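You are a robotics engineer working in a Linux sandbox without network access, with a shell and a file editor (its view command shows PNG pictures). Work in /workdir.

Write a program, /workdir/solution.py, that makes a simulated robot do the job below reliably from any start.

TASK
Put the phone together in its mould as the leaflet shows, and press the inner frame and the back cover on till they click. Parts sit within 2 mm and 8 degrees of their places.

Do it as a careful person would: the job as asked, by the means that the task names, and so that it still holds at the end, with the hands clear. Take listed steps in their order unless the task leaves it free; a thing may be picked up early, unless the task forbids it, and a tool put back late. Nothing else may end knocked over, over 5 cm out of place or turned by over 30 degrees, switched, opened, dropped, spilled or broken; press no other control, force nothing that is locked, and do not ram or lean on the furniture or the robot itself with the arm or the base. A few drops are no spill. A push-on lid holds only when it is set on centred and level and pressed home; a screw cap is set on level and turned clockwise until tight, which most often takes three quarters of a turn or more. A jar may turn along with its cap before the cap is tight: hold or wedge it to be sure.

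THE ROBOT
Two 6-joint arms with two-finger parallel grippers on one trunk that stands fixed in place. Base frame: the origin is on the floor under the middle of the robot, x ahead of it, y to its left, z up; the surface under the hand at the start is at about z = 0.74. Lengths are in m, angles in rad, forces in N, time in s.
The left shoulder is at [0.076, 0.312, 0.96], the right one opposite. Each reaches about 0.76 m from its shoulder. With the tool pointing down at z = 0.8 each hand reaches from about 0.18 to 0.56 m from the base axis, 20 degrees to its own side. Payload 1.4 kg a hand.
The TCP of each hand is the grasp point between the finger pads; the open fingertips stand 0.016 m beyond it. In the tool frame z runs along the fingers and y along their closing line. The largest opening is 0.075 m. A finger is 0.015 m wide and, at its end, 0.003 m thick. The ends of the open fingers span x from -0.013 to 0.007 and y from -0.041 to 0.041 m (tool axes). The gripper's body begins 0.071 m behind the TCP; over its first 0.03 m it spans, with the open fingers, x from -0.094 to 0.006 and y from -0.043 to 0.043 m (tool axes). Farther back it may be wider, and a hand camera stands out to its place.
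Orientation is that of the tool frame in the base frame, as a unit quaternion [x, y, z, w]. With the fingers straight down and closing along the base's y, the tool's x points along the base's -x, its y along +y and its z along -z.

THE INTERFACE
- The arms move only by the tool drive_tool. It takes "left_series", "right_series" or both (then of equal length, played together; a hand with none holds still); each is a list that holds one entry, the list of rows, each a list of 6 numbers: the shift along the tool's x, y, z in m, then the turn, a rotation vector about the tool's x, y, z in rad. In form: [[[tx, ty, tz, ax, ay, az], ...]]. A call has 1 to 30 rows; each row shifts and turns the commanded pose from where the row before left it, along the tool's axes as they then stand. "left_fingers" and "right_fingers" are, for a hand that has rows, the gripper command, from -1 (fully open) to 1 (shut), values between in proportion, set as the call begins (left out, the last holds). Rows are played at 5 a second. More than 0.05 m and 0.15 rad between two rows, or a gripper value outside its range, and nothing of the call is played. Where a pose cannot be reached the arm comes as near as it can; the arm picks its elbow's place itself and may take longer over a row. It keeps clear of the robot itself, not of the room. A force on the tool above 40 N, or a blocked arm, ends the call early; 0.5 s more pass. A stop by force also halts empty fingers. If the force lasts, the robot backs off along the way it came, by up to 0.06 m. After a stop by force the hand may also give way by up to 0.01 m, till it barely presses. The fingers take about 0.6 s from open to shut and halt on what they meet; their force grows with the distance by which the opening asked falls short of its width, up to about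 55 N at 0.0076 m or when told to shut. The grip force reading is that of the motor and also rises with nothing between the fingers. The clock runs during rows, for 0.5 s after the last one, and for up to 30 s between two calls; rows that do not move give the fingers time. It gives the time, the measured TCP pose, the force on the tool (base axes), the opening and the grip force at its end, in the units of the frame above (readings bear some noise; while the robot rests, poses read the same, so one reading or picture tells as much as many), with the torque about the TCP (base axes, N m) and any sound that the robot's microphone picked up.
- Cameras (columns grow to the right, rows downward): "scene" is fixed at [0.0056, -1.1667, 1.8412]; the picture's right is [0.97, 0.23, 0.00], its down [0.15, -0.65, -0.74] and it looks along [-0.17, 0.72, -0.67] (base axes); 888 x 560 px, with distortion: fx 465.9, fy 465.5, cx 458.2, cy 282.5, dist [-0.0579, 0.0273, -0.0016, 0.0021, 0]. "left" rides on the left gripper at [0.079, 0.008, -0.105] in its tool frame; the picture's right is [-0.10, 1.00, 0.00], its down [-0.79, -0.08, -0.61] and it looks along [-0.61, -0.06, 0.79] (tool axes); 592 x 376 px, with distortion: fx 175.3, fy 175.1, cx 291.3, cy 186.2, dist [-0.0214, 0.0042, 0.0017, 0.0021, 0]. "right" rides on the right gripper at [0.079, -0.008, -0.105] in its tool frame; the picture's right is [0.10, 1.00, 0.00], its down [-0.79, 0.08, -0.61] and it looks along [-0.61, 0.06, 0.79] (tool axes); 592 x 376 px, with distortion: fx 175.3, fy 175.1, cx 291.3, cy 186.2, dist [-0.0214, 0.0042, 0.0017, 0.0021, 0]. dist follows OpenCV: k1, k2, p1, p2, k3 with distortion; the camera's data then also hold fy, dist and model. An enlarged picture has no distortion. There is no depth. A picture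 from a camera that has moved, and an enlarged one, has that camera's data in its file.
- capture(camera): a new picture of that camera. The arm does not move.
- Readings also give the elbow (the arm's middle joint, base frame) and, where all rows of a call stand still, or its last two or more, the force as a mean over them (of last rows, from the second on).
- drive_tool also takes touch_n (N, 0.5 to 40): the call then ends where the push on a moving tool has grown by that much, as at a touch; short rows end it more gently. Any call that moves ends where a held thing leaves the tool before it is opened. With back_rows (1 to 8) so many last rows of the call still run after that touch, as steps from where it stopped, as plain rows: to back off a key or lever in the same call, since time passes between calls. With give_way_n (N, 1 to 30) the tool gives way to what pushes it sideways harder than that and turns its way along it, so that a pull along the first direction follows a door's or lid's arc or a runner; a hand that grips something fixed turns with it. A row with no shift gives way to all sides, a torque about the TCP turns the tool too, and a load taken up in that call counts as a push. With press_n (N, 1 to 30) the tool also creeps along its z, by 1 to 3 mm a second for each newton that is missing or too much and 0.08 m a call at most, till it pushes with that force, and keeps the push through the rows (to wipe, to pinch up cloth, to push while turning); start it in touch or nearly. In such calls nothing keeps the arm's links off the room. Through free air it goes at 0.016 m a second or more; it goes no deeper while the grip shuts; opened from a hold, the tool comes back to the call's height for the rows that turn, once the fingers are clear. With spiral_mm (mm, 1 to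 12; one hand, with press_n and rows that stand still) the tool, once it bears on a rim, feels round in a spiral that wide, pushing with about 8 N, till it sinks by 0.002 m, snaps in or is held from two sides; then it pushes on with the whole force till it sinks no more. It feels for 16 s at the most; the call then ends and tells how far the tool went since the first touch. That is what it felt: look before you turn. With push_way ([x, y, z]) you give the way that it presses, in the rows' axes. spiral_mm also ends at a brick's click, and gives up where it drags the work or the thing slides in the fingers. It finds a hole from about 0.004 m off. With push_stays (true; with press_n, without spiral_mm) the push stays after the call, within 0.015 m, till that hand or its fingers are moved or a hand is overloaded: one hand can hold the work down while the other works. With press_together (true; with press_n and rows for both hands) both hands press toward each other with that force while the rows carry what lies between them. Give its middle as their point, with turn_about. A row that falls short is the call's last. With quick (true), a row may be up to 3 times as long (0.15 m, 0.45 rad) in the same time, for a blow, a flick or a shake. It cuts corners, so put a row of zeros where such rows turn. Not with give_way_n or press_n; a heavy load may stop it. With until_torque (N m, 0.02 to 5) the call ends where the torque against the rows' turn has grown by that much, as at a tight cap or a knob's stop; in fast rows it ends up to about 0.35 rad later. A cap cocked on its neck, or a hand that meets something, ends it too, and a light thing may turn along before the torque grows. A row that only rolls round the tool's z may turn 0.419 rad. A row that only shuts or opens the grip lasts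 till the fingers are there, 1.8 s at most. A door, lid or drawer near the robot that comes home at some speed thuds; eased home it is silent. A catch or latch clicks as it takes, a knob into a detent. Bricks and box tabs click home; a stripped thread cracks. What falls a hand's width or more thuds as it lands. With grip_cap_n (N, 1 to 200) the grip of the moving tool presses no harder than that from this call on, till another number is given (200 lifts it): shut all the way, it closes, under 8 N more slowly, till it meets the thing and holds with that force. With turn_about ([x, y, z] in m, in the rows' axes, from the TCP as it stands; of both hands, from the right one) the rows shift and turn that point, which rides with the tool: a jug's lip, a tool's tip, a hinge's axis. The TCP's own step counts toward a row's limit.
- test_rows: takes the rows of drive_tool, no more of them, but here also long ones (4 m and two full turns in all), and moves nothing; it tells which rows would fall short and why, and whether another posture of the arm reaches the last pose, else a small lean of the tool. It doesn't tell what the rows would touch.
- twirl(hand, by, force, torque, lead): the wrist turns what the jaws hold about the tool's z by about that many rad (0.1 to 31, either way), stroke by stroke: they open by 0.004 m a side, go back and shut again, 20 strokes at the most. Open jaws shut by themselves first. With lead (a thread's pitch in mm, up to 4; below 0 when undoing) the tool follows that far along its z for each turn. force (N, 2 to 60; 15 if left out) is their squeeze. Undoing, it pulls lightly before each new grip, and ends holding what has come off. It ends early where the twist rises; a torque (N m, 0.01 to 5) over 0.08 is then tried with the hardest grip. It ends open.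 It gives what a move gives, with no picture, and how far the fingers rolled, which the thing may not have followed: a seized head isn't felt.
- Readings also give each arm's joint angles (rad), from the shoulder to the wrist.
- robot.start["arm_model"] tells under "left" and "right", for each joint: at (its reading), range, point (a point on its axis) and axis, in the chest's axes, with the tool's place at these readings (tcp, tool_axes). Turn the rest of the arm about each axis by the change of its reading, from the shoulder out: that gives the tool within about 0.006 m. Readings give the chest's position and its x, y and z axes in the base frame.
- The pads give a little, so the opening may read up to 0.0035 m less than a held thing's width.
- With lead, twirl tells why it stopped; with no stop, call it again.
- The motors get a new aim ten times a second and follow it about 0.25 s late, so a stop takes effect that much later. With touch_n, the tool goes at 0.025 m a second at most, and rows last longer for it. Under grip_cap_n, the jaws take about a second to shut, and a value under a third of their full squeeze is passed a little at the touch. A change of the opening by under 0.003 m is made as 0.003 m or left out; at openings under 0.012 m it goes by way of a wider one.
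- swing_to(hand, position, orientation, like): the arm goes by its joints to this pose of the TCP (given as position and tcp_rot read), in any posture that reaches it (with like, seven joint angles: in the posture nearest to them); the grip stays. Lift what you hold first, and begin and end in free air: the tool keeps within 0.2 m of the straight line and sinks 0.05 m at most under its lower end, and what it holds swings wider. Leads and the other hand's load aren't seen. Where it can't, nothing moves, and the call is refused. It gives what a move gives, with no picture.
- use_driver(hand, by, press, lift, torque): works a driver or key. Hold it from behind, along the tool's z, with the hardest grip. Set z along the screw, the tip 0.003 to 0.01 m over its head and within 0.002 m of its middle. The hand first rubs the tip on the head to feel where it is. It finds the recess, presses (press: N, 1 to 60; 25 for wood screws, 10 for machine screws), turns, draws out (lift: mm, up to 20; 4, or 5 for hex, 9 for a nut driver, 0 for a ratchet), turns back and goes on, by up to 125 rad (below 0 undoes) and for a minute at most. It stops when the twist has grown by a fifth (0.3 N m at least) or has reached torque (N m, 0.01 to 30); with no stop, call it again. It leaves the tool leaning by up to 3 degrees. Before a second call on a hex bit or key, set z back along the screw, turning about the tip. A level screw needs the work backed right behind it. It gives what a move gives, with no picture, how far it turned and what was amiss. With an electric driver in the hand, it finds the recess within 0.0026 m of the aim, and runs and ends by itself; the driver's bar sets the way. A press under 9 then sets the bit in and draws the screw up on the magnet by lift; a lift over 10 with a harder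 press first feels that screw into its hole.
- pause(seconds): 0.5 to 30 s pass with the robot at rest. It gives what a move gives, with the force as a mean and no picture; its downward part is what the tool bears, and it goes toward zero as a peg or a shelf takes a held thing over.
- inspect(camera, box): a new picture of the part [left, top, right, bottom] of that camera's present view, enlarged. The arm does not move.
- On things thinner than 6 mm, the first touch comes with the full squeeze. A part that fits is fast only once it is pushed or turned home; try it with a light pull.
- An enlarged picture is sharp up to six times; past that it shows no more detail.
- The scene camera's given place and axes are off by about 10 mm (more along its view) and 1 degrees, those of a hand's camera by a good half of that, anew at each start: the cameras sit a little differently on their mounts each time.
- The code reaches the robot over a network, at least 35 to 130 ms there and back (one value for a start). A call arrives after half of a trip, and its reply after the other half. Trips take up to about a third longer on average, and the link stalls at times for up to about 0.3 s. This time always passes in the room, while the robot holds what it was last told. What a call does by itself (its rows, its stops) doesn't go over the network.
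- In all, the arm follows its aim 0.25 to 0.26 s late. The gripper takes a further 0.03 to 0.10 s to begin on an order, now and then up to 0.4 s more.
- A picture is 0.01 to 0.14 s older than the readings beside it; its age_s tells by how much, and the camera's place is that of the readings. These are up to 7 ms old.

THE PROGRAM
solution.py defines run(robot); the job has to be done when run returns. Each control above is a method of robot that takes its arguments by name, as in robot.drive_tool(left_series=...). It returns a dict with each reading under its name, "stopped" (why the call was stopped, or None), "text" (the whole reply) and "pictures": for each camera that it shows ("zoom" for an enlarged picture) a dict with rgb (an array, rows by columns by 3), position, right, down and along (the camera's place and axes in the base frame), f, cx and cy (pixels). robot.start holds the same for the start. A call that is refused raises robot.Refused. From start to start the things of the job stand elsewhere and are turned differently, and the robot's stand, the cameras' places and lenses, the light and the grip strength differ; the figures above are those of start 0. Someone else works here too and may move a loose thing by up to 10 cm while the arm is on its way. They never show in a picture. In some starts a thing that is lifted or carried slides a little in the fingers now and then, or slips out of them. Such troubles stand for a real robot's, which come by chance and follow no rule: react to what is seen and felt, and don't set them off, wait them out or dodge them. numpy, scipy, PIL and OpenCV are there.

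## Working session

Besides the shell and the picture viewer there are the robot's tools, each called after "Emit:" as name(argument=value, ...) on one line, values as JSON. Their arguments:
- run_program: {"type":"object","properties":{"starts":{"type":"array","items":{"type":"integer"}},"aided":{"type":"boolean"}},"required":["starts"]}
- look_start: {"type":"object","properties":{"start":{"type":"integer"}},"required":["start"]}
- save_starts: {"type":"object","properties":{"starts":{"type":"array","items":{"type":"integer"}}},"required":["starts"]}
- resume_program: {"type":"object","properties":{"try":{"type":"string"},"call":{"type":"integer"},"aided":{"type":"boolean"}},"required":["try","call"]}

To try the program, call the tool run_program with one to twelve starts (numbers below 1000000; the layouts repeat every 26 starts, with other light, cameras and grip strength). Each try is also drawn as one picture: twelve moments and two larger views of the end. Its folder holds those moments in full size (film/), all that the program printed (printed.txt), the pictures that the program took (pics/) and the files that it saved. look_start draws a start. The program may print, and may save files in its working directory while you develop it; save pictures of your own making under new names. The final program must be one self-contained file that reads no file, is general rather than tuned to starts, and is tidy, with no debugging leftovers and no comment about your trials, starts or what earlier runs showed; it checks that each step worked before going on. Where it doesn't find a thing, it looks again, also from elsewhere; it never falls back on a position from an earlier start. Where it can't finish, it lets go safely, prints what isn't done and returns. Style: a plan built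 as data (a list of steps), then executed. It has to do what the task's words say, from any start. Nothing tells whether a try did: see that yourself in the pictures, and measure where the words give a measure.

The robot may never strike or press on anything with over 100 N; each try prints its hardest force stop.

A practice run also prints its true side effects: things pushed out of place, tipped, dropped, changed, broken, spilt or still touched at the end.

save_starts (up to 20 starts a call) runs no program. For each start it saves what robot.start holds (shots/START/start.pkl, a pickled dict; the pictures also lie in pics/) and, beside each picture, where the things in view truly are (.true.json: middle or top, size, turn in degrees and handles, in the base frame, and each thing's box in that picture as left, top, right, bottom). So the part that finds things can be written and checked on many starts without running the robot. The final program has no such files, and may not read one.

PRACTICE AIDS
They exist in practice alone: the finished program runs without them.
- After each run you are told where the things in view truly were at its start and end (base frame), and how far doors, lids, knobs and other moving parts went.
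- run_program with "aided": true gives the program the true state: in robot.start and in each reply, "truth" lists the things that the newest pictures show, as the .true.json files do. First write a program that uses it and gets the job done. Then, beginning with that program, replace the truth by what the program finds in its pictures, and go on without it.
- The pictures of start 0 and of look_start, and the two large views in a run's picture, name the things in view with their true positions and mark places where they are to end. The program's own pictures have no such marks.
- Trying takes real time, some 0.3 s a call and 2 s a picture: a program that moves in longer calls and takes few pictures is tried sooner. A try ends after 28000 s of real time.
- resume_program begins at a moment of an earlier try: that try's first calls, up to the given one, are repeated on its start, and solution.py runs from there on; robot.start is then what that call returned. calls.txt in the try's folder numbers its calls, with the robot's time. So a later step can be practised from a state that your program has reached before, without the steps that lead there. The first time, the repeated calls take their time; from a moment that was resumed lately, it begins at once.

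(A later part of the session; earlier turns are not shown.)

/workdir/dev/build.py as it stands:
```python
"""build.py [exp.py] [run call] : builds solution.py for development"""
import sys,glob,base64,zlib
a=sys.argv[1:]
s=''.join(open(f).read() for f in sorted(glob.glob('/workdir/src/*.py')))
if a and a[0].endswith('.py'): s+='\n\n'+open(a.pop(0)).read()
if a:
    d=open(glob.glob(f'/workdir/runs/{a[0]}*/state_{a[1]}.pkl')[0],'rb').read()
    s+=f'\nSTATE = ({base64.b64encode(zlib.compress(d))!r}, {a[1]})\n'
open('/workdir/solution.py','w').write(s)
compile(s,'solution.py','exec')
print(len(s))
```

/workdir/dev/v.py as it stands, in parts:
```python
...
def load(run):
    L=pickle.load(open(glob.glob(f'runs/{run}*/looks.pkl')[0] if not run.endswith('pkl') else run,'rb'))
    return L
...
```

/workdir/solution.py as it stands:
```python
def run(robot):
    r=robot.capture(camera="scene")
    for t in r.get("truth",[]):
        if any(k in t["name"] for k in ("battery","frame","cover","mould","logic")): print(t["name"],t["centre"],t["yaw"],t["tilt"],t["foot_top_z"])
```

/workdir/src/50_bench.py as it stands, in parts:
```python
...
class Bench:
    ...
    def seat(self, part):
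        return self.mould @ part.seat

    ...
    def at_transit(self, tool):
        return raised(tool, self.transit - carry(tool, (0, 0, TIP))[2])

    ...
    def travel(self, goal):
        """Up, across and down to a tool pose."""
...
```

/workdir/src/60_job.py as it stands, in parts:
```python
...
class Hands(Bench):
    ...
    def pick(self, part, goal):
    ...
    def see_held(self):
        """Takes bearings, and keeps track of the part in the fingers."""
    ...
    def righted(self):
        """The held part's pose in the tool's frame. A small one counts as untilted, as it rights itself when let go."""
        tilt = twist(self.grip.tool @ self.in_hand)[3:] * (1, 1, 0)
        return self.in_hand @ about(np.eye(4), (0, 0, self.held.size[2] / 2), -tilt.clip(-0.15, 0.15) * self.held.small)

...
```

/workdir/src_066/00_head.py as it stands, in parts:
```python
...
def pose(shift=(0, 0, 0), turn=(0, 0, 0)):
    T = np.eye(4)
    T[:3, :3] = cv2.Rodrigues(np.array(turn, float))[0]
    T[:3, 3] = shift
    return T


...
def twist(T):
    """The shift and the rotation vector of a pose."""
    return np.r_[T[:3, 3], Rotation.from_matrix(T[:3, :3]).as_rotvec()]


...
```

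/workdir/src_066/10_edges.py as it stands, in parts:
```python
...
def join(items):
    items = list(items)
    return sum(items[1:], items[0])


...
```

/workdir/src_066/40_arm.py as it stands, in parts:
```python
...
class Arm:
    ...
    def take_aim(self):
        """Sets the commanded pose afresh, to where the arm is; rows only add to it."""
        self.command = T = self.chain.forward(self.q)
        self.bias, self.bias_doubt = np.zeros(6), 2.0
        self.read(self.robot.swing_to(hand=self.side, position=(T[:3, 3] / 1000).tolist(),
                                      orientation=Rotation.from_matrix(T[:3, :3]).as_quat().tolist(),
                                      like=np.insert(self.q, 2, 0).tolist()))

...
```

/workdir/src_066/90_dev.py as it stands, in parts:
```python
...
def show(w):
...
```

View /workdir/pics/a.png

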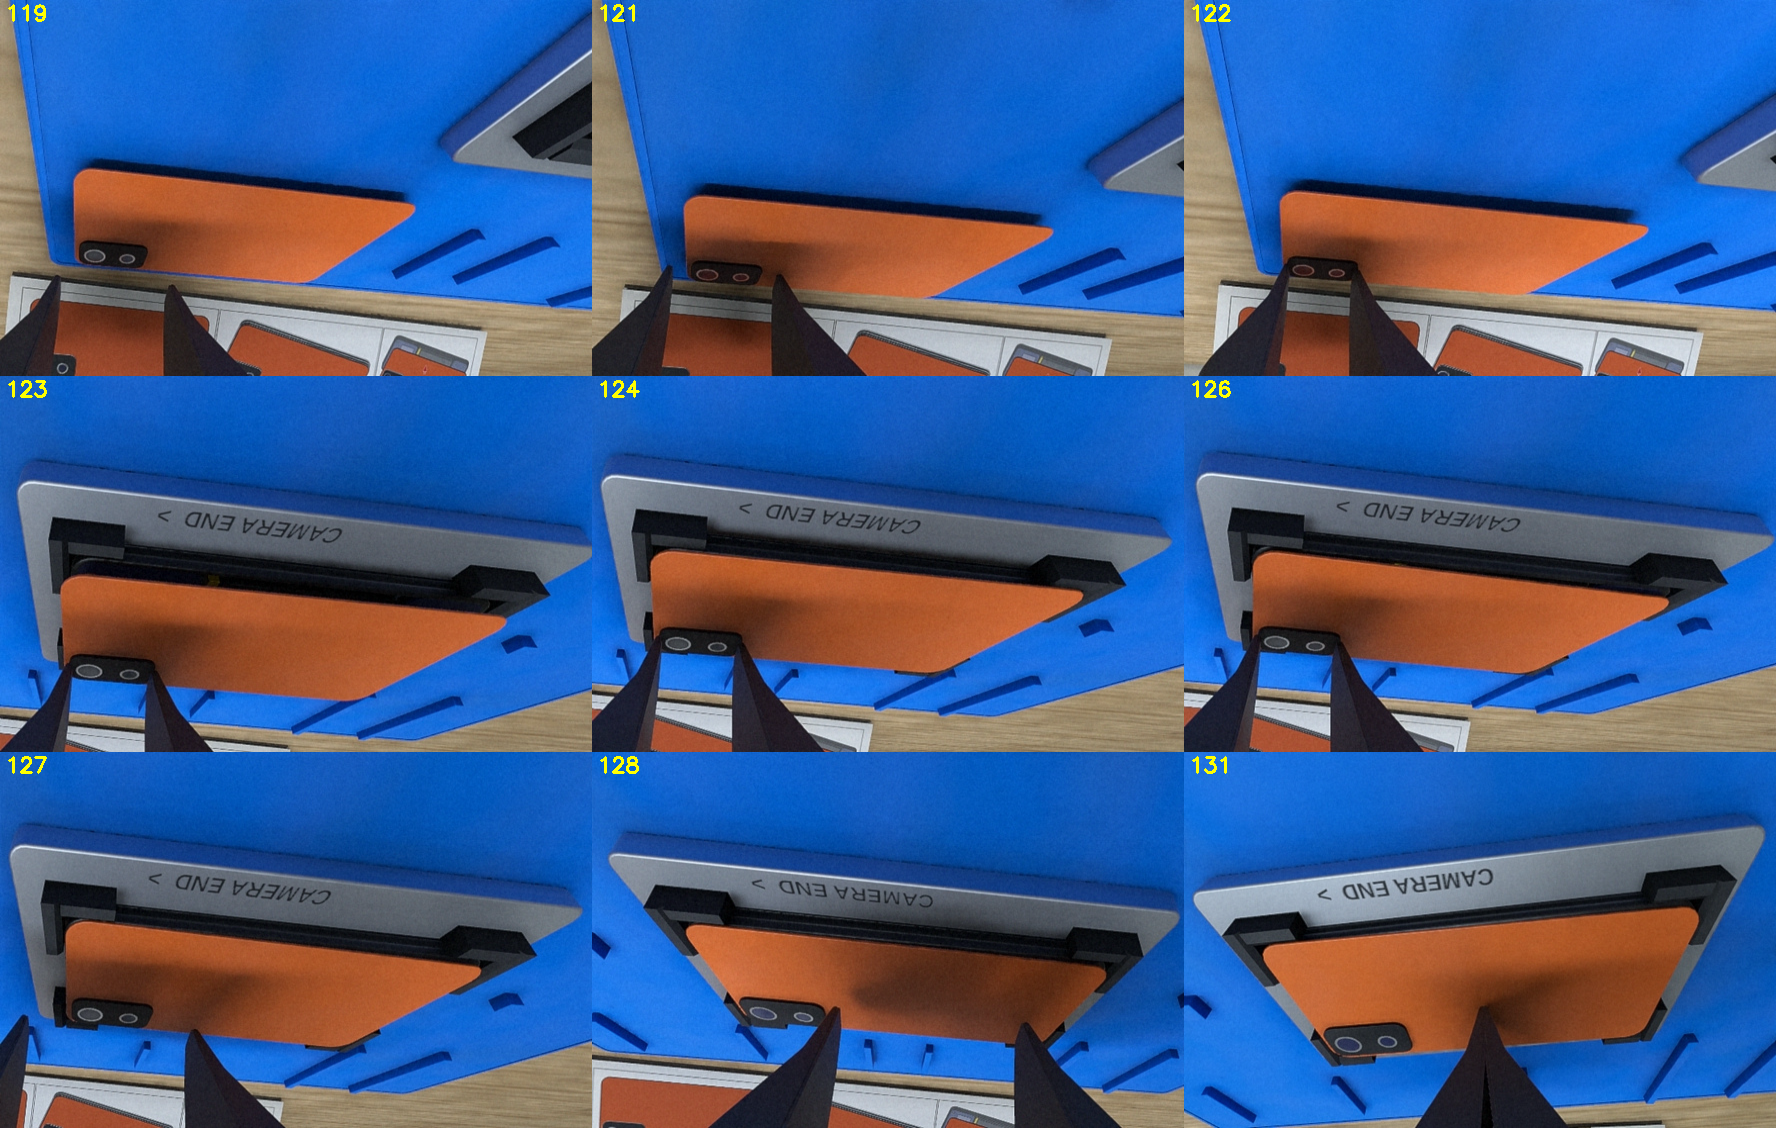

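```bash
cd /workdir; sed -n 566,586p runs/069_start332/calls.txt | tr '\n' ';'; ls runs/069_start332/ | head -30 | tr '\n' ' '
```

```text
566 871.1 s inspect;567 874.0 s drive_tool;568 874.8 s drive_tool;569 874.9 s inspect;570 875.0 s inspect;571 878.3 s drive_tool;572 881.3 s drive_tool;573 881.4 s inspect;574 881.5 s inspect;575 883.4 s drive_tool;576 884.2 s swing_to;577 887.0 s drive_tool;578 887.2 s inspect;579 887.3 s inspect;580 890.7 s drive_tool;581 893.5 s drive_tool;582 896.4 s drive_tool;583 899.2 s drive_tool;584 899.3 s inspect;585 899.5 s inspect;586 902.9 s drive_tool;calls.txt film film.png hops.pkl log.txt looks.pkl pics printed.txt solution.py state_137.pkl state_176.pkl state_221.pkl state_267.pkl state_331.pkl state_35.pkl state_370.pkl state_413.pkl state_458.pkl state_461.pkl state_464.pkl state_490.pkl state_537.pkl state_552.pkl state_623.pkl state_84.pkl 
```

Emit:
resume_program(try="069_start332", call=574, aided=true)

```text
start 332: the program ran to its end; ended at 882 s after 1 calls; force stops 0; side effects: ph cover is still touched; picture: runs/073_start332/film.png
truly, at the start (base frame, m): green logic board middle [0.438, -0.115, 0.752], turned -87.0 degrees; yellow charging board middle [0.438, 0.175, 0.752], turned -94.0 degrees; large rear camera middle [0.498, -0.105, 0.753], turned -84.0 degrees; earpiece middle [0.413, -0.17, 0.752], turned -94.0 degrees; loudspeaker middle [0.438, 0.235, 0.752], turned -84.0 degrees; slim battery middle [0.601, 0.035, 0.752], turned -87.0 degrees; dark blue inner frame middle [0.598, 0.183, 0.752], turned -90.0 degrees; orange back cover middle [0.598, -0.113, 0.752], turned -90.0 degrees
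truly, at the end (base frame, m): green logic board middle [0.482, -0.01, 0.757], turned -90.0 degrees; large rear camera middle [0.515, -0.029, 0.758], turned -90.0 degrees; small rear camera middle [0.514, -0.01, 0.758], turned -90.0 degrees; loudspeaker middle [0.472, 0.094, 0.758], turned -90.0 degrees; slim battery middle [0.494, 0.043, 0.758], turned -90.0 degrees; dark blue inner frame middle [0.493, 0.035, 0.759], turned -90.0 degrees; orange back cover middle [0.491, 0.033, 0.772], turned -90.0 degrees; stripped phone chassis middle [0.493, 0.035, 0.755], turned -90.0 degrees; aluminium phone mould middle [0.493, 0.035, 0.753], turned -90.0 degrees; blue parts mat middle [0.513, 0.035, 0.745], turned -90.0 degrees; phone leaflet middle [0.775, -0.031, 0.873], turned -94.0 degrees
green logic board [0.482, -0.01, 0.757] -90.0 0 [0.755, 0.759]
slim battery [0.494, 0.043, 0.758] -90.0 0 [0.755, 0.76]
dark blue inner frame [0.493, 0.035, 0.759] -90.0 0 [0.758, 0.761]
orange back cover [0.491, 0.033, 0.772] -90.0 0 [0.77, 0.775]
aluminium phone mould [0.493, 0.035, 0.753] -90.0 0 [0.743, 0.763]
```

Emit:
resume_program(try="069_start332", call=585, aided=true)

```text
start 332: the program ran to its end; ended at 900 s after 1 calls; force stops 0; side effects: ph cover is still touched; picture: runs/074_start332/film.png
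truly, at the start (base frame, m): green logic board middle [0.438, -0.115, 0.752], turned -87.0 degrees; yellow charging board middle [0.438, 0.175, 0.752], turned -94.0 degrees; large rear camera middle [0.498, -0.105, 0.753], turned -84.0 degrees; earpiece middle [0.413, -0.17, 0.752], turned -94.0 degrees; loudspeaker middle [0.438, 0.235, 0.752], turned -84.0 degrees; slim battery middle [0.601, 0.035, 0.752], turned -87.0 degrees; dark blue inner frame middle [0.598, 0.183, 0.752], turned -90.0 degrees; orange back cover middle [0.598, -0.113, 0.752], turned -90.0 degrees
truly, at the end (base frame, m): loudspeaker middle [0.471, 0.093, 0.758], turned -89.0 degrees; slim battery middle [0.49, 0.042, 0.759], turned -90.0 degrees; dark blue inner frame middle [0.493, 0.035, 0.759], turned -90.0 degrees; orange back cover middle [0.493, 0.035, 0.766], turned -91.0 degrees; stripped phone chassis middle [0.493, 0.035, 0.755], turned -90.0 degrees; aluminium phone mould middle [0.493, 0.035, 0.753], turned -90.0 degrees; blue parts mat middle [0.513, 0.035, 0.745], turned -90.0 degrees; phone leaflet middle [0.775, -0.031, 0.873], turned -94.0 degrees
slim battery [0.49, 0.042, 0.759] -90.0 2 [0.755, 0.762]
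dark blue inner frame [0.493, 0.035, 0.759] -90.0 0 [0.758, 0.761]
orange back cover [0.493, 0.035, 0.766] -91.0 0 [0.763, 0.768]
aluminium phone mould [0.493, 0.035, 0.753] -90.0 0 [0.743, 0.763]
```

```bash
cd /workdir; python3 - <<'E'
import pickle,numpy as np
np.set_printoptions(precision=2,suppress=True)
for r,a,b in (('069_start332',574,590),('049_start176',596,606)):
    for h in pickle.load(open(f'runs/{r}/hops.pkl','rb')):
        if a<h[0]<b: print(r,h[0],h[1],np.degrees(h[2]-h[3]),h[5])
E
grep -h "RELEASE back cover\|SLID" -B3 runs/06[569]_*/log.txt | grep "HOPS\|RELEASE back\|SLID" | cut -c1-150 | head -90
```

```text
069_start332 577 right [ 0.    0.13  0.23  0.03  0.11 -0.04] [ 1.32 -1.39 -2.3 ]
069_start332 580 right [ 0.14  0.03 -0.09  0.04  0.05 -0.09] [-1.04 -0.41  0.17]
069_start332 581 right [-0.13 -0.11 -0.02  0.03  0.04  0.13] [0.89 0.97 1.05]
069_start332 582 right [-0.15 -0.04 -0.2   0.16 -0.12  0.13] [0.44 1.05 1.18]
069_start332 583 right [-0.01 -0.01  0.06  0.1  -0.13  0.04] [ 0.12 -0.77 -0.35]
069_start332 586 right [-0.06  0.06  0.15 -0.34  0.18  0.01] [ 0.76  0.89 -0.88]
069_start332 587 right [ 0.09  0.03 -0.15  0.11  0.09 -0.01] [-0.68 -0.09  0.37]
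049_start176 599 right [ 0.04  0.04 -0.15  0.54  0.08  0.03] [ 0.68 -1.38 -0.08]
049_start176 602 right [-0.09  0.05  0.02 -0.06 -0.14 -0.  ] [ 0.33  0.15 -0.58]
  HOPS 8 first [ 0.1 -1.4 -1.9] rms [0.8 0.5 0.7] bias [-0.  -0.2 -0.  -0.1  0.1 -0. ]
  RELEASE back cover [-0.42 0.42 2.56 0.04 0.06 -0.07] spare 8 c 569
  HOPS 2 first [-0.9 -1.1 -1.3] rms [0.6 0.7 0.6] bias [-0.1 -0.2  0.1 -0.3 -0.2 -0.1]
  RELEASE back cover [-0.90 -0.76 3.23 -0.17 0.26 -0.03] spare 8 c 587
  HOPS 3 first [-0.8 -1.  -0.9] rms [0.4 0.6 0.8] bias [-0.1 -0.2  0.1 -0.1 -0.1 -0.1]
  RELEASE back cover [0.37 -0.04 2.28 0.05 -0.11 -0.03] spare 8 c 673
  HOPS 4 first [ 1.3 -0.4 -1.7] rms [0.8 0.6 0.7] bias [-0.1 -0.2  0.2 -0.3 -0.1 -0. ]
  RELEASE back cover [0.60 0.29 2.07 0.02 -0.02 -0.14] spare 8 c 602
  HOPS 4 first [-0.3 -1.  -0.3] rms [0.5 0.6 1.3] bias [-0.1 -0.1 -0.1  0.  -0.1 -0.1]
  RELEASE back cover [0.19 -0.26 1.69 0.21 -0.22 -0.21] spare 8 c 724
  HOPS 3 first [-0.8 -1.1 -1.4] rms [1.3 0.3 0.3] bias [-0.  -0.2  0.1 -0.2 -0.1 -0.1]
  RELEASE back cover [-0.29 -0.49 2.58 -0.03 0.05 -0.02] spare 8 c 628
  SLID [-0.05 1.56 0.06 -0.62 0.25 -0.13]
  HOPS 8 first [ 1.5 -1.5 -1.9] rms [0.6 0.7 0.9] bias [ 0.  -0.2  0.2 -0.4  0.  -0.1]
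  RELEASE back cover [-0.36 -0.74 3.68 -0.06 0.15 0.03] spare 8 c 743
  SLID [-0.05 1.17 -0.40 -0.70 0.08 -0.13]
  HOPS 8 first [ 0.5 -1.1 -0.9] rms [0.7 0.8 0.9] bias [ 0.1 -0.1  0.  -0.2 -0.  -0.1]
  RELEASE back cover [0.16 -0.08 3.20 0.15 0.05 0.08] spare 8 c 702
  HOPS 5 first [ 0.2 -1.4 -1.6] rms [1.1 0.9 0.7] bias [-0.  -0.3 -0.  -0.2 -0.1 -0. ]
  RELEASE back cover [-0.25 0.12 3.17 -0.14 0.01 -0.19] spare 8 c 554
  SLID [4.08 -0.40 -2.51 0.03 0.48 -0.04]
  SLID [3.78 -0.36 -2.21 0.05 0.73 -0.03]
  SLID [-3.47 0.34 2.22 -0.06 -0.83 0.03]
  SLID [3.64 -0.31 -1.65 0.11 1.54 -0.06]
  SLID [-8.83 0.81 4.63 -0.16 -2.39 0.11]
  SLID [1.48 -0.14 -0.76 0.03 0.44 -0.03]
  SLID [0.04 0.04 -0.85 0.03 -0.18 -0.01]
  HOPS 4 first [ 0.6 -2.1 -2. ] rms [1.  0.2 0.5] bias [-0.  -0.1  0.  -0.3  0.   0. ]
  RELEASE back cover [-0.71 -0.13 2.85 0.01 -0.11 0.06] spare 8 c 621
  HOPS 2 first [ 2.  -1.3 -4.2] rms [0.  0.  0.7] bias [ 0.1 -0.3 -0.2  0.1 -0.  -0.1]
  RELEASE back cover [0.52 0.07 2.32 0.04 -0.12 -0.19] spare 8 c 590
  HOPS 2 first [ 1.7 -1.3 -0.7] rms [0.3 0.5 0.9] bias [-0.  -0.  -0.1 -0.2 -0.1 -0.2]
  RELEASE back cover [-0.51 -0.58 3.33 -0.02 -0.02 0.05] spare 8 c 574
  HOPS 4 first [ 3.7 -3.1 -3.7] rms [0.8 0.8 0.5] bias [ 0.  -0.2 -0.3 -0.1 -0.  -0. ]
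  RELEASE back cover [0.18 0.61 3.01 -0.06 0.23 -0.11] spare 8 c 699
  SLID [-0.01 0.03 -0.97 -0.01 -0.80 -0.01]
  SLID [-0.04 0.03 -1.34 0.00 0.32 -0.00]
  HOPS 3 first [-0.6  0.4 -1.9] rms [0.2 0.9 0.9] bias [ 0.  -0.1 -0.1  0.1 -0.1  0. ]
  RELEASE back cover [0.92 -0.78 3.02 -0.16 -0.24 -0.12] spare 8 c 615
  HOPS 4 first [ 0.6 -1.6 -1.7] rms [0.7 0.8 1. ] bias [-0.1 -0.1  0.1 -0.2 -0.1 -0.1]
  RELEASE back cover [-0.76 0.12 2.71 -0.01 -0.01 0.00] spare 8 c 600
  HOPS 6 first [ 0.5  0.1 -0.4] rms [0.6 0.7 0.6] bias [-0.  -0.1  0.  -0.  -0.1 -0.1]
  RELEASE back cover [-0.28 -0.11 3.43 0.17 -0.18 0.02] spare 8 c 596
  SLID [0.45 0.02 -0.71 0.01 -0.05 0.00]
  HOPS 3 first [ 1.6 -0.6  0.5] rms [0.5 1.  0.7] bias [-0.   0.  -0.  -0.2 -0.   0. ]
  RELEASE back cover [-0.01 -0.02 2.39 0.13 -0.26 0.03] spare 8 c 635
  SLID [0.03 0.20 -1.21 0.13 -0.01 -0.00]
  HOPS 7 first [ 1.4 -2.  -1.6] rms [0.7 0.8 0.9] bias [ 0.  -0.1  0.1 -0.3 -0.   0.1]
  RELEASE back cover [0.27 0.33 1.95 -0.50 -0.02 -0.08] spare 8 c 669
  HOPS 4 first [ 1.4 -1.1 -0.7] rms [0.1 1.3 0.8] bias [ 0.  -0.  -0.1 -0.   0.   0.1]
  RELEASE back cover [-0.11 0.56 1.20 0.03 -0.03 -0.00] spare 8 c 781
  HOPS 2 first [ 0.5 -0.9 -1.6] rms [0.2 0.  0.7] bias [-0.  -0.  -0.1  0.  -0.  -0. ]
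  RELEASE back cover [0.08 0.04 3.48 0.15 -0.01 0.07] spare 8 c 744
  HOPS 2 first [ 1.4 -0.9 -0.6] rms [0.3 0.5 1. ] bias [ 0.  -0.1 -0.  -0.1 -0.1  0. ]
  RELEASE back cover [0.35 -0.04 1.38 0.02 -0.25 -0.10] spare 8 c 629
  HOPS 2 first [ 2.2 -0.7 -0.7] rms [0.3 0.3 0.6] bias [ 0.  -0.1 -0.  -0.2 -0.1 -0. ]
  RELEASE back cover [0.66 -0.43 3.35 -0.13 -0.38 -0.18] spare 8 c 744
  SLID [-0.12 0.06 -1.72 0.01 0.43 -0.15]
  HOPS 2 first [ 1.8 -0.5 -1. ] rms [0.4 0.5 0.2] bias [ 0.1  0.  -0.2  0.  -0.  -0.1]
  RELEASE back cover [0.35 0.04 2.90 0.09 0.05 -0.13] spare 8 c 624
  SLID [-0.05 -0.58 0.66 2.35 -0.04 0.15]
  HOPS 2 first [-0.9 -1.7 -0.8] rms [0.1 0.4 1.1] bias [-0.  -0.2 -0.  -0.1 -0.  -0. ]
  RELEASE back cover [0.60 -0.05 1.64 -0.18 0.01 -0.17] spare 8 c 595
  SLID [-0.11 0.93 0.34 -1.03 0.32 -0.23]
  HOPS 9 first [ 0.3 -2.3 -1.6] rms [0.8 0.7 1. ] bias [ 0.  -0.1 -0.1 -0.1  0.  -0. ]
  RELEASE back cover [0.37 0.90 1.85 -0.04 0.12 -0.07] spare 8 c 702
  SLID [-0.18 1.23 -0.21 -0.14 0.26 -0.34]
  HOPS 4 first [ 1.5 -1.1 -1.9] rms [0.3 0.8 0.3] bias [ 0.  -0.1 -0.1 -0.  -0.2 -0.1]
  RELEASE back cover [-0.01 0.51 2.37 -0.05 0.08 0.00] spare 8 c 671
  HOPS 4 first [-0.7 -1.2 -2.2] rms [0.8 1.  0. ] bias [ 0.  -0.3  0.1 -0.3 -0.1 -0. ]
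  RELEASE back cover [-0.24 -0.10 4.22 -0.11 -0.10 -0.01] spare 8 c 604
  HOPS 2 first [ 0.8 -1.9 -1.7] rms [0.5 0.1 1. ] bias [-0.  -0.1  0.1 -0.4  0.  -0. ]
  RELEASE back cover [-0.29 -0.06 3.39 -0.17 -0.10 -0.10] spare 8 c 619
  HOPS 7 first [ 1.  -1.5 -2.1] rms [0.7 0.6 0.9] bias [ 0.1 -0.1 -0.1 -0.2 -0.   0. ]
  RELEASE back cover [0.34 0.16 2.52 -0.04 -0.29 0.06] spare 8 c 705
  HOPS 4 first [ 0.3 -0.3 -0.2] rms [0.4 0.4 1. ] bias [-0.   0.  -0.  -0.2 -0.1 -0.1]
  RELEASE back cover [0.35 -0.42 1.11 -0.15 0.06 0.01] spare 8 c 643
  HOPS 4 first [ 0.2 -2.3 -2.4] rms [0.6 0.6 1. ] bias [-0.1 -0.1 -0.2  0.  -0.   0. ]
  RELEASE back cover [0.56 -0.55 1.47 -0.01 0.02 -0.13] spare 8 c 748
  HOPS 4 first [ 0.5 -0.9  0.4] rms [0.5 0.4 0.9] bias [-0.   0.1  0.1 -0.3 -0.1 -0.1]
  RELEASE back cover [0.12 0.01 2.56 -0.14 0.02 0.06] spare 8 c 640
  SLID [-0.06 1.20 -0.42 -0.13 0.11 -0.15]
  HOPS 7 first [ 1.3 -1.4 -2.3] rms [0.7 0.8 0.8] bias [ 0.  -0.1 -0.1 -0.1 -0.1 -0. ]
  RELEASE back cover [0.01 0.26 2.19 0.03 -0.12 -0.03] spare 8 c 589
```

```bash
cd /workdir; cat > exp/jolt.py <<'E'
def tr(robot):
    out = []
    for t in robot.capture(camera="scene").get("truth", []):
        if any(k in t["name"] for k in ("battery", "cover", "mould")):
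            out.append(f'{t["name"][-7:]} {t["centre"]} {t["yaw"]} t{t["tilt"]} {t["foot_top_z"]};')
    return " ".join(out)


def EXPERIMENT(h):
    part = COVER
    h.pick(part, h.seat(part))
    arm = h.active
    h.travel(h.at_transit(h.seat(part) @ inv(h.righted())))
    h.see_held()
    want = lambda x, y, z: pose((x, y, z)) @ h.seat(part) @ inv(h.righted())
    arm.go(want(0, 0, 12), step=7)
    arm.take_aim()
    arm.hop(want(0, 0, 9))
    h.see_held()
    print("start", tr(h.robot))
    for k, off in enumerate([(0, 0, 2.5)] * 8 + [(0, -1, 1.5), (0, 1, 1.5), (1, 0, 1.5), (-1, 0, 1.5)] * 3 + [(0, -.5, 1), (0, .5, 1)] * 3):
        arm.hop(want(*off))
        print(k, off, show(twist(inv(h.seat(part)) @ arm.tool @ h.in_hand)), "%.1f" % arm.opening, tr(h.robot))
        if k % 4 == 3:
            h.see_held()
E
python3 dev/build.py exp/jolt.py 069_start332 552
```

```text
220842
```

Emit:
resume_program(try="069_start332", call=552, aided=true)

```text
start 332: the program ran to its end; ended at 972 s after 93 calls; force stops 0; side effects: ph cover is still touched; picture: runs/075_start332/film.png
truly, at the start (base frame, m): green logic board middle [0.438, -0.115, 0.752], turned -87.0 degrees; yellow charging board middle [0.438, 0.175, 0.752], turned -94.0 degrees; large rear camera middle [0.498, -0.105, 0.753], turned -84.0 degrees; earpiece middle [0.413, -0.17, 0.752], turned -94.0 degrees; loudspeaker middle [0.438, 0.235, 0.752], turned -84.0 degrees; slim battery middle [0.601, 0.035, 0.752], turned -87.0 degrees; dark blue inner frame middle [0.598, 0.183, 0.752], turned -90.0 degrees; orange back cover middle [0.598, -0.113, 0.752], turned -90.0 degrees
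truly, at the end (base frame, m): green logic board middle [0.481, -0.009, 0.757], turned -90.0 degrees; large rear camera middle [0.513, -0.027, 0.758], turned -90.0 degrees; small rear camera middle [0.513, -0.009, 0.758], turned -90.0 degrees; loudspeaker middle [0.471, 0.095, 0.758], turned -90.0 degrees; slim battery middle [0.492, 0.044, 0.758], turned -90.0 degrees; dark blue inner frame middle [0.493, 0.036, 0.759], turned -90.0 degrees; orange back cover middle [0.493, 0.036, 0.765], turned -92.0 degrees; stripped phone chassis middle [0.493, 0.036, 0.755], turned -90.0 degrees; aluminium phone mould middle [0.492, 0.036, 0.753], turned -90.0 degrees; blue parts mat middle [0.513, 0.035, 0.745], turned -90.0 degrees; phone leaflet middle [0.775, -0.031, 0.873], turned -94.0 degrees
0.766] -91.0 t0 [0.764, 0.768]; e mould [0.493, 0.035, 0.753] -90.0 t0 [0.743, 0.763];
15 (-1, 0, 1.5) [-0.50 -0.22 0.97 0.05 -0.12 0.07] 35.2 battery [0.492, 0.044, 0.758] -90.0 t0 [0.755, 0.76]; k cover [0.492, 0.036, 0.765] -92.0 t0 [0.763, 0.766]; e mould [0.493, 0.035, 0.753] -90.0 t0 [0.743, 0.763];
16 (0, -1, 1.5) [0.05 -0.54 1.54 -0.05 0.24 0.09] 35.2 battery [0.492, 0.043, 0.758] -90.0 t0 [0.755, 0.76]; k cover [0.492, 0.035, 0.765] -92.0 t0 [0.763, 0.767]; e mould [0.493, 0.035, 0.753] -90.0 t0 [0.743, 0.763];
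17 (0, 1, 1.5) [-0.20 -0.18 0.87 -0.04 -0.01 0.01] 35.2 battery [0.493, 0.044, 0.758] -90.0 t0 [0.755, 0.76]; k cover [0.492, 0.036, 0.764] -91.0 t0 [0.763, 0.766]; e mould [0.493, 0.035, 0.753] -90.0 t0 [0.743, 0.763];
18 (1, 0, 1.5) [1.69 0.73 2.27 -0.10 0.21 -0.11] 35.2 battery [0.492, 0.043, 0.758] -90.0 t0 [0.755, 0.76]; k cover [0.492, 0.035, 0.766] -91.0 t0 [0.764, 0.768]; e mould [0.493, 0.035, 0.753] -90.0 t0 [0.743, 0.763];
19 (-1, 0, 1.5) [-1.86 -0.54 1.54 -0.20 0.02 0.09] 35.2 battery [0.492, 0.043, 0.758] -90.0 t0 [0.755, 0.76]; k cover [0.492, 0.037, 0.765] -91.0 t0 [0.764, 0.767]; e mould [0.493, 0.035, 0.753] -90.0 t0 [0.743, 0.763];
20 (0, -0.5, 1) [0.71 0.01 1.15 0.18 -0.09 -0.09] 35.2 battery [0.492, 0.043, 0.758] -90.0 t0 [0.755, 0.76]; k cover [0.492, 0.035, 0.765] -91.0 t0 [0.763, 0.767]; e mould [0.492, 0.036, 0.753] -90.0 t0 [0.743, 0.763];
21 (0, 0.5, 1) [0.55 0.06 1.07 -0.11 -0.06 0.01] 35.2 battery [0.492, 0.044, 0.758] -90.0 t0 [0.755, 0.76]; k cover [0.492, 0.036, 0.765] -92.0 t0 [0.763, 0.767]; e mould [0.492, 0.036, 0.753] -90.0 t0 [0.743, 0.763];
22 (0, -0.5, 1) [-0.05 -0.08 2.12 0.06 -0.01 -0.04] 35.2 battery [0.492, 0.044, 0.758] -90.0 t0 [0.755, 0.76]; k cover [0.492, 0.036, 0.766] -92.0 t0 [0.764, 0.768]; e mould [0.492, 0.036, 0.753] -90.0 t0 [0.743, 0.763];
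23 (0, 0.5, 1) [0.73 0.28 0.30 -0.13 -0.21 0.04] 35.2 battery [0.492, 0.044, 0.758] -90.0 t0 [0.755, 0.76]; k cover [0.492, 0.036, 0.765] -91.0 t0 [0.763, 0.766]; e mould [0.492, 0.036, 0.753] -90.0 t0 [0.743, 0.763];
24 (0, -0.5, 1) [-1.40 -0.79 1.67 -0.18 0.39 0.16] 35.2 battery [0.492, 0.044, 0.758] -90.0 t0 [0.755, 0.76]; k cover [0.492, 0.036, 0.765] -92.0 t1 [0.762, 0.767]; e mould [0.492, 0.036, 0.753] -90.0 t0 [0.743, 0.763];
25 (0, 0.5, 1) [-0.00 0.44 1.59 -0.04 -0.14 0.04] 35.2 battery [0.492, 0.044, 0.758] -90.0 t0 [0.755, 0.76]; k cover [0.493, 0.036, 0.765] -92.0 t0 [0.763, 0.766]; e mould [0.492, 0.036, 0.753] -90.0 t0 [0.743, 0.763];
```

```bash
cd /workdir; cut -c1-210 runs/075_start332/printed.txt | head -18; tail -22 runs/075_start332/log.txt | cut -c1-200
```

```text
start battery [0.494, 0.043, 0.758] -90.0 t0 [0.755, 0.76]; k cover [0.492, 0.035, 0.77] -90.0 t1 [0.768, 0.773]; e mould [0.493, 0.035, 0.753] -90.0 t0 [0.743, 0.763];
0 (0, 0, 2.5) [1.39 -2.02 1.71 -0.43 -0.26 -0.07] 34.8 battery [0.494, 0.043, 0.758] -90.0 t0 [0.755, 0.76]; k cover [0.49, 0.034, 0.766] -90.0 t0 [0.764, 0.768]; e mould [0.493, 0.035, 0.753] -90.0 t0 [0.743, 
1 (0, 0, 2.5) [1.38 -0.20 1.54 -0.07 -0.31 -0.19] 34.8 battery [0.494, 0.043, 0.758] -90.0 t0 [0.755, 0.76]; k cover [0.491, 0.035, 0.765] -90.0 t1 [0.763, 0.768]; e mould [0.493, 0.035, 0.753] -90.0 t0 [0.743,
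2 (0, 0, 2.5) [0.65 1.02 2.03 0.22 -0.01 -0.21] 34.8 battery [0.493, 0.043, 0.758] -90.0 t0 [0.755, 0.76]; k cover [0.494, 0.035, 0.766] -91.0 t1 [0.764, 0.768]; e mould [0.493, 0.035, 0.753] -90.0 t0 [0.743, 0
3 (0, 0, 2.5) [0.82 0.67 1.82 -0.14 0.01 -0.31] 34.8 battery [0.493, 0.043, 0.758] -90.0 t0 [0.755, 0.76]; k cover [0.493, 0.036, 0.766] -91.0 t0 [0.764, 0.768]; e mould [0.493, 0.035, 0.753] -90.0 t0 [0.743, 0
4 (0, 0, 2.5) [-0.99 -0.49 1.58 0.08 0.06 -0.05] 34.8 battery [0.493, 0.043, 0.758] -90.0 t0 [0.755, 0.76]; k cover [0.492, 0.035, 0.765] -91.0 t1 [0.763, 0.768]; e mould [0.493, 0.035, 0.753] -90.0 t0 [0.743, 
5 (0, 0, 2.5) [0.01 0.47 2.73 -0.06 0.13 -0.03] 34.8 battery [0.493, 0.043, 0.758] -90.0 t0 [0.755, 0.76]; k cover [0.493, 0.035, 0.766] -91.0 t0 [0.764, 0.768]; e mould [0.493, 0.035, 0.753] -90.0 t0 [0.743, 0
6 (0, 0, 2.5) [-0.72 -0.39 3.31 -0.09 0.08 0.07] 34.8 battery [0.492, 0.043, 0.758] -90.0 t0 [0.755, 0.76]; k cover [0.493, 0.035, 0.766] -91.0 t0 [0.764, 0.769]; e mould [0.493, 0.035, 0.753] -90.0 t0 [0.743, 
7 (0, 0, 2.5) [0.31 -1.19 2.91 -0.15 -0.03 0.09] 34.8 battery [0.492, 0.043, 0.758] -90.0 t0 [0.755, 0.76]; k cover [0.492, 0.034, 0.766] -91.0 t0 [0.764, 0.768]; e mould [0.493, 0.035, 0.753] -90.0 t0 [0.743, 
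8 (0, -1, 1.5) [-0.40 -0.58 2.65 0.05 0.08 0.11] 34.8 battery [0.492, 0.043, 0.758] -90.0 t0 [0.755, 0.76]; k cover [0.492, 0.035, 0.766] -91.0 t1 [0.764, 0.768]; e mould [0.493, 0.035, 0.753] -90.0 t0 [0.743, 
9 (0, 1, 1.5) [0.80 1.17 2.03 0.13 -0.01 0.12] 34.8 battery [0.493, 0.043, 0.758] -90.0 t0 [0.755, 0.76]; k cover [0.493, 0.035, 0.765] -91.0 t1 [0.763, 0.768]; e mould [0.493, 0.035, 0.753] -90.0 t0 [0.743, 0.
10 (1, 0, 1.5) [0.84 -0.19 1.67 -0.02 0.04 -0.02] 34.8 battery [0.492, 0.042, 0.758] -90.0 t0 [0.755, 0.76]; k cover [0.492, 0.034, 0.765] -91.0 t0 [0.763, 0.767]; e mould [0.493, 0.035, 0.753] -90.0 t0 [0.743,
11 (-1, 0, 1.5) [-0.20 -0.08 1.14 -0.03 -0.04 -0.12] 34.8 battery [0.493, 0.043, 0.758] -90.0 t0 [0.755, 0.76]; k cover [0.492, 0.035, 0.764] -91.0 t0 [0.762, 0.766]; e mould [0.493, 0.035, 0.753] -90.0 t0 [0.7
12 (0, -1, 1.5) [-0.11 -0.38 0.64 0.11 0.09 0.16] 35.2 battery [0.492, 0.043, 0.758] -90.0 t0 [0.755, 0.76]; k cover [0.493, 0.036, 0.765] -92.0 t0 [0.763, 0.767]; e mould [0.493, 0.035, 0.753] -90.0 t0 [0.743,
13 (0, 1, 1.5) [0.72 0.51 2.35 0.10 0.04 0.09] 35.2 battery [0.492, 0.043, 0.758] -90.0 t0 [0.755, 0.76]; k cover [0.492, 0.036, 0.766] -91.0 t0 [0.764, 0.768]; e mould [0.493, 0.035, 0.753] -90.0 t0 [0.743, 0.
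14 (1, 0, 1.5) [0.72 0.67 2.03 0.28 -0.16 0.06] 35.2 battery [0.492, 0.043, 0.758] -90.0 t0 [0.755, 0.76]; k cover [0.493, 0.035, 0.766] -91.0 t0 [0.764, 0.768]; e mould [0.493, 0.035, 0.753] -90.0 t0 [0.743, 0
15 (-1, 0, 1.5) [-0.50 -0.22 0.97 0.05 -0.12 0.07] 35.2 battery [0.492, 0.044, 0.758] -90.0 t0 [0.755, 0.76]; k cover [0.492, 0.036, 0.765] -92.0 t0 [0.763, 0.766]; e mould [0.493, 0.035, 0.753] -90.0 t0 [0.743
16 (0, -1, 1.5) [0.05 -0.54 1.54 -0.05 0.24 0.09] 35.2 battery [0.492, 0.043, 0.758] -90.0 t0 [0.755, 0.76]; k cover [0.492, 0.035, 0.765] -92.0 t0 [0.763, 0.767]; e mould [0.493, 0.035, 0.753] -90.0 t0 [0.743,
     held 0.94/222 34.80 [0.05 -0.00 -0.07 0.01 0.04 0.00] to seat [148.11 105.44 -10.64 -0.60 -0.05 0.04]
  IN HAND [0.95 0.09 0.16 0.19 -0.59 -0.02]
  L4r t885 c575 tip [55.9  0.6 19.5] d [ 2.2  0.1 -3.8] mou 0.84/172 
     held 0.99/234 34.80 [0.05 0.01 -0.05 0.01 -0.05 0.01] to seat [2.82 -1.73 6.81 -0.70 -0.41 0.45]
  AIM right c 576
  L5r t890 c580 tip [53.   1.7 19.8] d [ 0.1 -0.  -0.5] mou 0.85/178 
     held 0.99/234 34.80 [0.05 0.01 -0.04 0.00 -0.04 0.00] to seat [-0.28 -0.31 7.13 -0.08 -0.11 0.15]
  L6r t903 c591 tip [52.9  1.7 15.3] d [-1.3 -0.6  1. ] mou 0.83/203 
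     held 0.87/203 34.80 [-0.60 0.00 0.69 -0.15 0.25 0.37] to seat [-0.44 -0.06 2.71 -0.02 -0.04 -0.12]
     held 0.89/209 34.80 [0.03 0.00 0.07 0.01 -0.00 0.11] to seat [-0.57 1.08 2.72 -0.24 0.28 -0.37]
  SLID [-0.13 1.14 0.01 -0.22 0.31 -0.25]
  L7r t916 c601 tip [54.2  0.4 15.9] d [0.6 0.6 0.1] mou 0.67/165 
     held 0.76/178 34.80 [-0.42 0.00 0.55 -0.11 0.07 0.28] to seat [0.88 -0.55 2.98 -0.10 -0.04 0.03]
  L8r t928 c611 tip [53.6  0.9 13.9] d [ 0.5  0.2 -0.2] mou 0.67/169 
     held 0.82/192 34.80 [-0.25 0.00 0.27 -0.12 0.41 0.27] to seat [0.26 0.15 0.89 -0.01 -0.07 -0.14]
  L9r t940 c621 tip [52.9  0.7 13.8] d [ 0.1 -0.  -0.2] mou 0.67/169 
     held 0.56/132 35.20 [-0.02 -0.01 -0.46 -0.12 0.83 0.17] to seat [-0.39 -0.26 0.77 0.05 -0.12 0.05]
  L10r t953 c631 tip [51.5  0.7 14.6] d [0.1 0.2 0.2] mou 0.71/178 
     held 0.76/177 35.20 [-0.34 0.00 0.22 -0.20 0.52 0.33] to seat [-1.79 -0.31 1.78 -0.18 0.06 0.06]
  L11r t966 c641 tip [53.1  0.9 14. ] d [-0.9 -0.4  0.7] mou 0.67/167 
     held 0.54/127 35.20 [0.25 -0.00 -0.84 -0.08 0.68 0.10] to seat [-0.14 -0.26 0.92 -0.05 -0.22 0.21]
END calls 645 cpu 15.66
```

```bash
cd /workdir; for f in runs/04[6-9]_*/log.txt runs/06[569]_*/log.txt; do echo -n "$(echo $f | cut -c6-17) "; grep "PICK back cover" $f | tail -1 | awk '{printf "%s %s ", $4, ($6=="[53.50"?"bump":"side")}'; grep "OFFSET back cover" $f | sed 's/.*\[/[/; s/\] sd z/]/; s/ c .*//' | tr '\n' ' '; echo; done
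```

```text
046_start133 left side [0.70 0.18 0.97 0.28 -0.01 0.19] 0.09 
046_start136 right bump [0.65 0.11 1.35 -0.63 0.02 0.42] 0.09 
046_start139 right bump [-0.12 0.75 1.17 -0.51 0.12 -0.58] 0.08 [-0.20 -0.15 1.30 -0.70 0.10 -0.40] 0.09 
046_start142 left side [0.77 0.01 1.02 0.23 -0.02 0.15] 0.09 
046_start144 right bump [0.34 0.70 1.18 -0.26 0.09 -0.20] 0.08 
046_start145 
046_start148 right bump [-0.27 1.28 1.39 -0.55 -0.09 0.01] 0.09 
046_start150 right bump [0.40 0.35 1.29 -0.55 0.06 -0.01] 0.09 
047_start136 right bump 
047_start145 right bump [0.65 0.34 1.25 -0.63 0.03 -0.13] 0.09 
048_start4/l 
048_start8/l 
049_start156 right side [-0.16 0.04 1.20 -0.22 0.03 0.01] 0.08 
049_start159 left side [1.06 0.32 0.91 0.42 -0.07 0.24] 0.11 
049_start160 right side [0.04 0.67 1.20 0.34 -0.03 -0.12] 0.10 
049_start162 right bump [0.03 0.07 1.36 -0.81 -0.08 -0.41] 0.09 
049_start165 right bump [-0.30 0.38 1.32 -0.65 0.04 0.07] 0.09 
049_start171 right bump [-0.18 0.42 1.48 -0.83 0.04 0.09] 0.11 [0.46 -0.64 1.47 -0.82 -0.00 -0.00] 0.09 
049_start175 
049_start176 right bump [0.21 0.14 1.17 -0.65 -0.04 -0.16] 0.09 
065_start216 right side [-0.47 0.44 1.35 -0.22 0.11 -0.02] 0.10 
065_start220 left side [0.40 0.07 2.09 0.21 0.08 2.58] 0.09 [-0.42 0.12 2.12 -0.22 -0.18 2.58] 0.10 [0.56 -0.06 2.08 -0.13 -0.11 2.56] 0.10 [0.39 -0.12 1.17 0.40 -0.06 0.05] 0.12 
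065_start222 right bump [0.49 0.55 1.25 -0.35 0.15 -0.37] 0.08 
065_start224 right bump [0.44 0.15 1.12 -0.02 0.26 -0.37] 0.09 
065_start225 right side [-0.45 -0.40 0.88 0.06 -0.36 -0.10] 0.15 
065_start226 right bump [-1.15 1.35 1.56 -0.51 0.10 -1.06] 0.16 [0.30 -0.59 1.05 0.21 -0.29 -0.51] 0.13 
065_start227 
065_start228 right bump [-0.09 0.67 1.20 -0.60 0.10 -0.54] 0.08 
065_start231 left side [-0.07 0.00 1.04 0.45 -0.03 -0.10] 0.11 
065_start232 right side [-0.56 -0.09 0.92 0.16 -0.42 0.11] 0.13 
066_start261 right side [0.43 0.15 1.28 -0.35 0.10 -0.17] 0.08 
066_start262 right side [-0.43 -0.21 1.19 0.13 0.05 0.08] 0.06 
066_start265 right side [0.19 0.51 1.29 0.38 -0.00 -0.03] 0.10 
066_start267 left side [1.01 -1.08 1.05 0.26 -0.08 0.21] 0.09 
066_start270 right side [-0.77 0.29 1.24 -0.44 0.07 -0.07] 0.09 
066_start271 right side [0.35 -0.45 1.10 -0.00 0.11 0.09] 0.09 
066_start273 right side [0.11 0.03 1.19 -0.11 0.01 0.03] 0.08 
066_start278 right bump [0.06 0.16 1.45 -0.82 -0.05 -0.69] 0.11 [-0.23 -0.64 1.11 0.31 -0.20 -0.40] 0.11 
066_start279 right bump [-0.42 0.65 1.33 -0.51 -0.12 0.61] 0.09 
066_start281 right bump [-0.08 1.15 1.27 -0.56 0.01 0.05] 0.09 
066_start282 right side [0.32 0.06 1.39 -0.21 0.27 -0.05] 0.09 
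066_start285 right side [-0.02 -0.20 1.28 -0.06 0.03 -0.37] 0.10 
069_start313 right side [0.36 0.18 1.23 -0.46 -0.03 -0.14] 0.08 
069_start315 left side [1.12 -0.09 0.75 0.42 -0.15 -0.18] 0.12 
069_start318 right bump [0.22 0.87 1.22 -0.57 0.11 -0.69] 0.08 [-0.20 -0.45 1.46 -0.57 0.21 -0.41] 0.09 
069_start321 right bump [-0.02 0.44 1.21 -0.09 0.17 -0.48] 0.08 
069_start324 left side [1.08 -0.08 1.01 0.31 -0.04 0.09] 0.09 
069_start326 right bump [0.13 0.48 1.25 -0.52 0.07 -0.09] 0.08 
069_start327 right bump [0.32 0.48 1.23 -0.47 0.08 0.07] 0.08 
069_start328 right bump [0.36 -0.20 1.24 -0.39 0.13 -0.10] 0.08 
069_start330 right bump [-0.49 0.77 1.24 -0.29 0.34 -0.83] 0.16 [-0.13 -0.31 1.42 -0.56 0.12 -0.49] 0.09 
069_start331 right bump [0.06 0.81 1.83 -0.28 0.13 -0.75] 0.11 [-0.02 -0.42 1.40 -0.56 0.17 -0.47] 0.09 
069_start332 right bump [-0.44 0.58 1.19 -0.58 0.11 -0.78] 0.09 [0.28 -0.42 1.40 -0.74 0.01 -0.53] 0.09 
069_start335 
```

```bash
cd /workdir; python3 - <<'E'
import pickle,cv2,numpy as np
L=pickle.load(open('runs/069_start332/looks.pkl','rb'))
ims=[]
for i,k in ((99,1),(100,1),(104,1),(105,1)):
    ims.append(cv2.resize(cv2.imdecode(L[i]['pictures'][k]['png'],1),(740,470)))
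im=np.concatenate([np.concatenate(ims[:2],1),np.concatenate(ims[2:],1)],0)[...,::-1]
cv2.imwrite('pics/a.png',(255*(im/255.)**0.6).astype(np.uint8))
E
```

```text
(no output)
```

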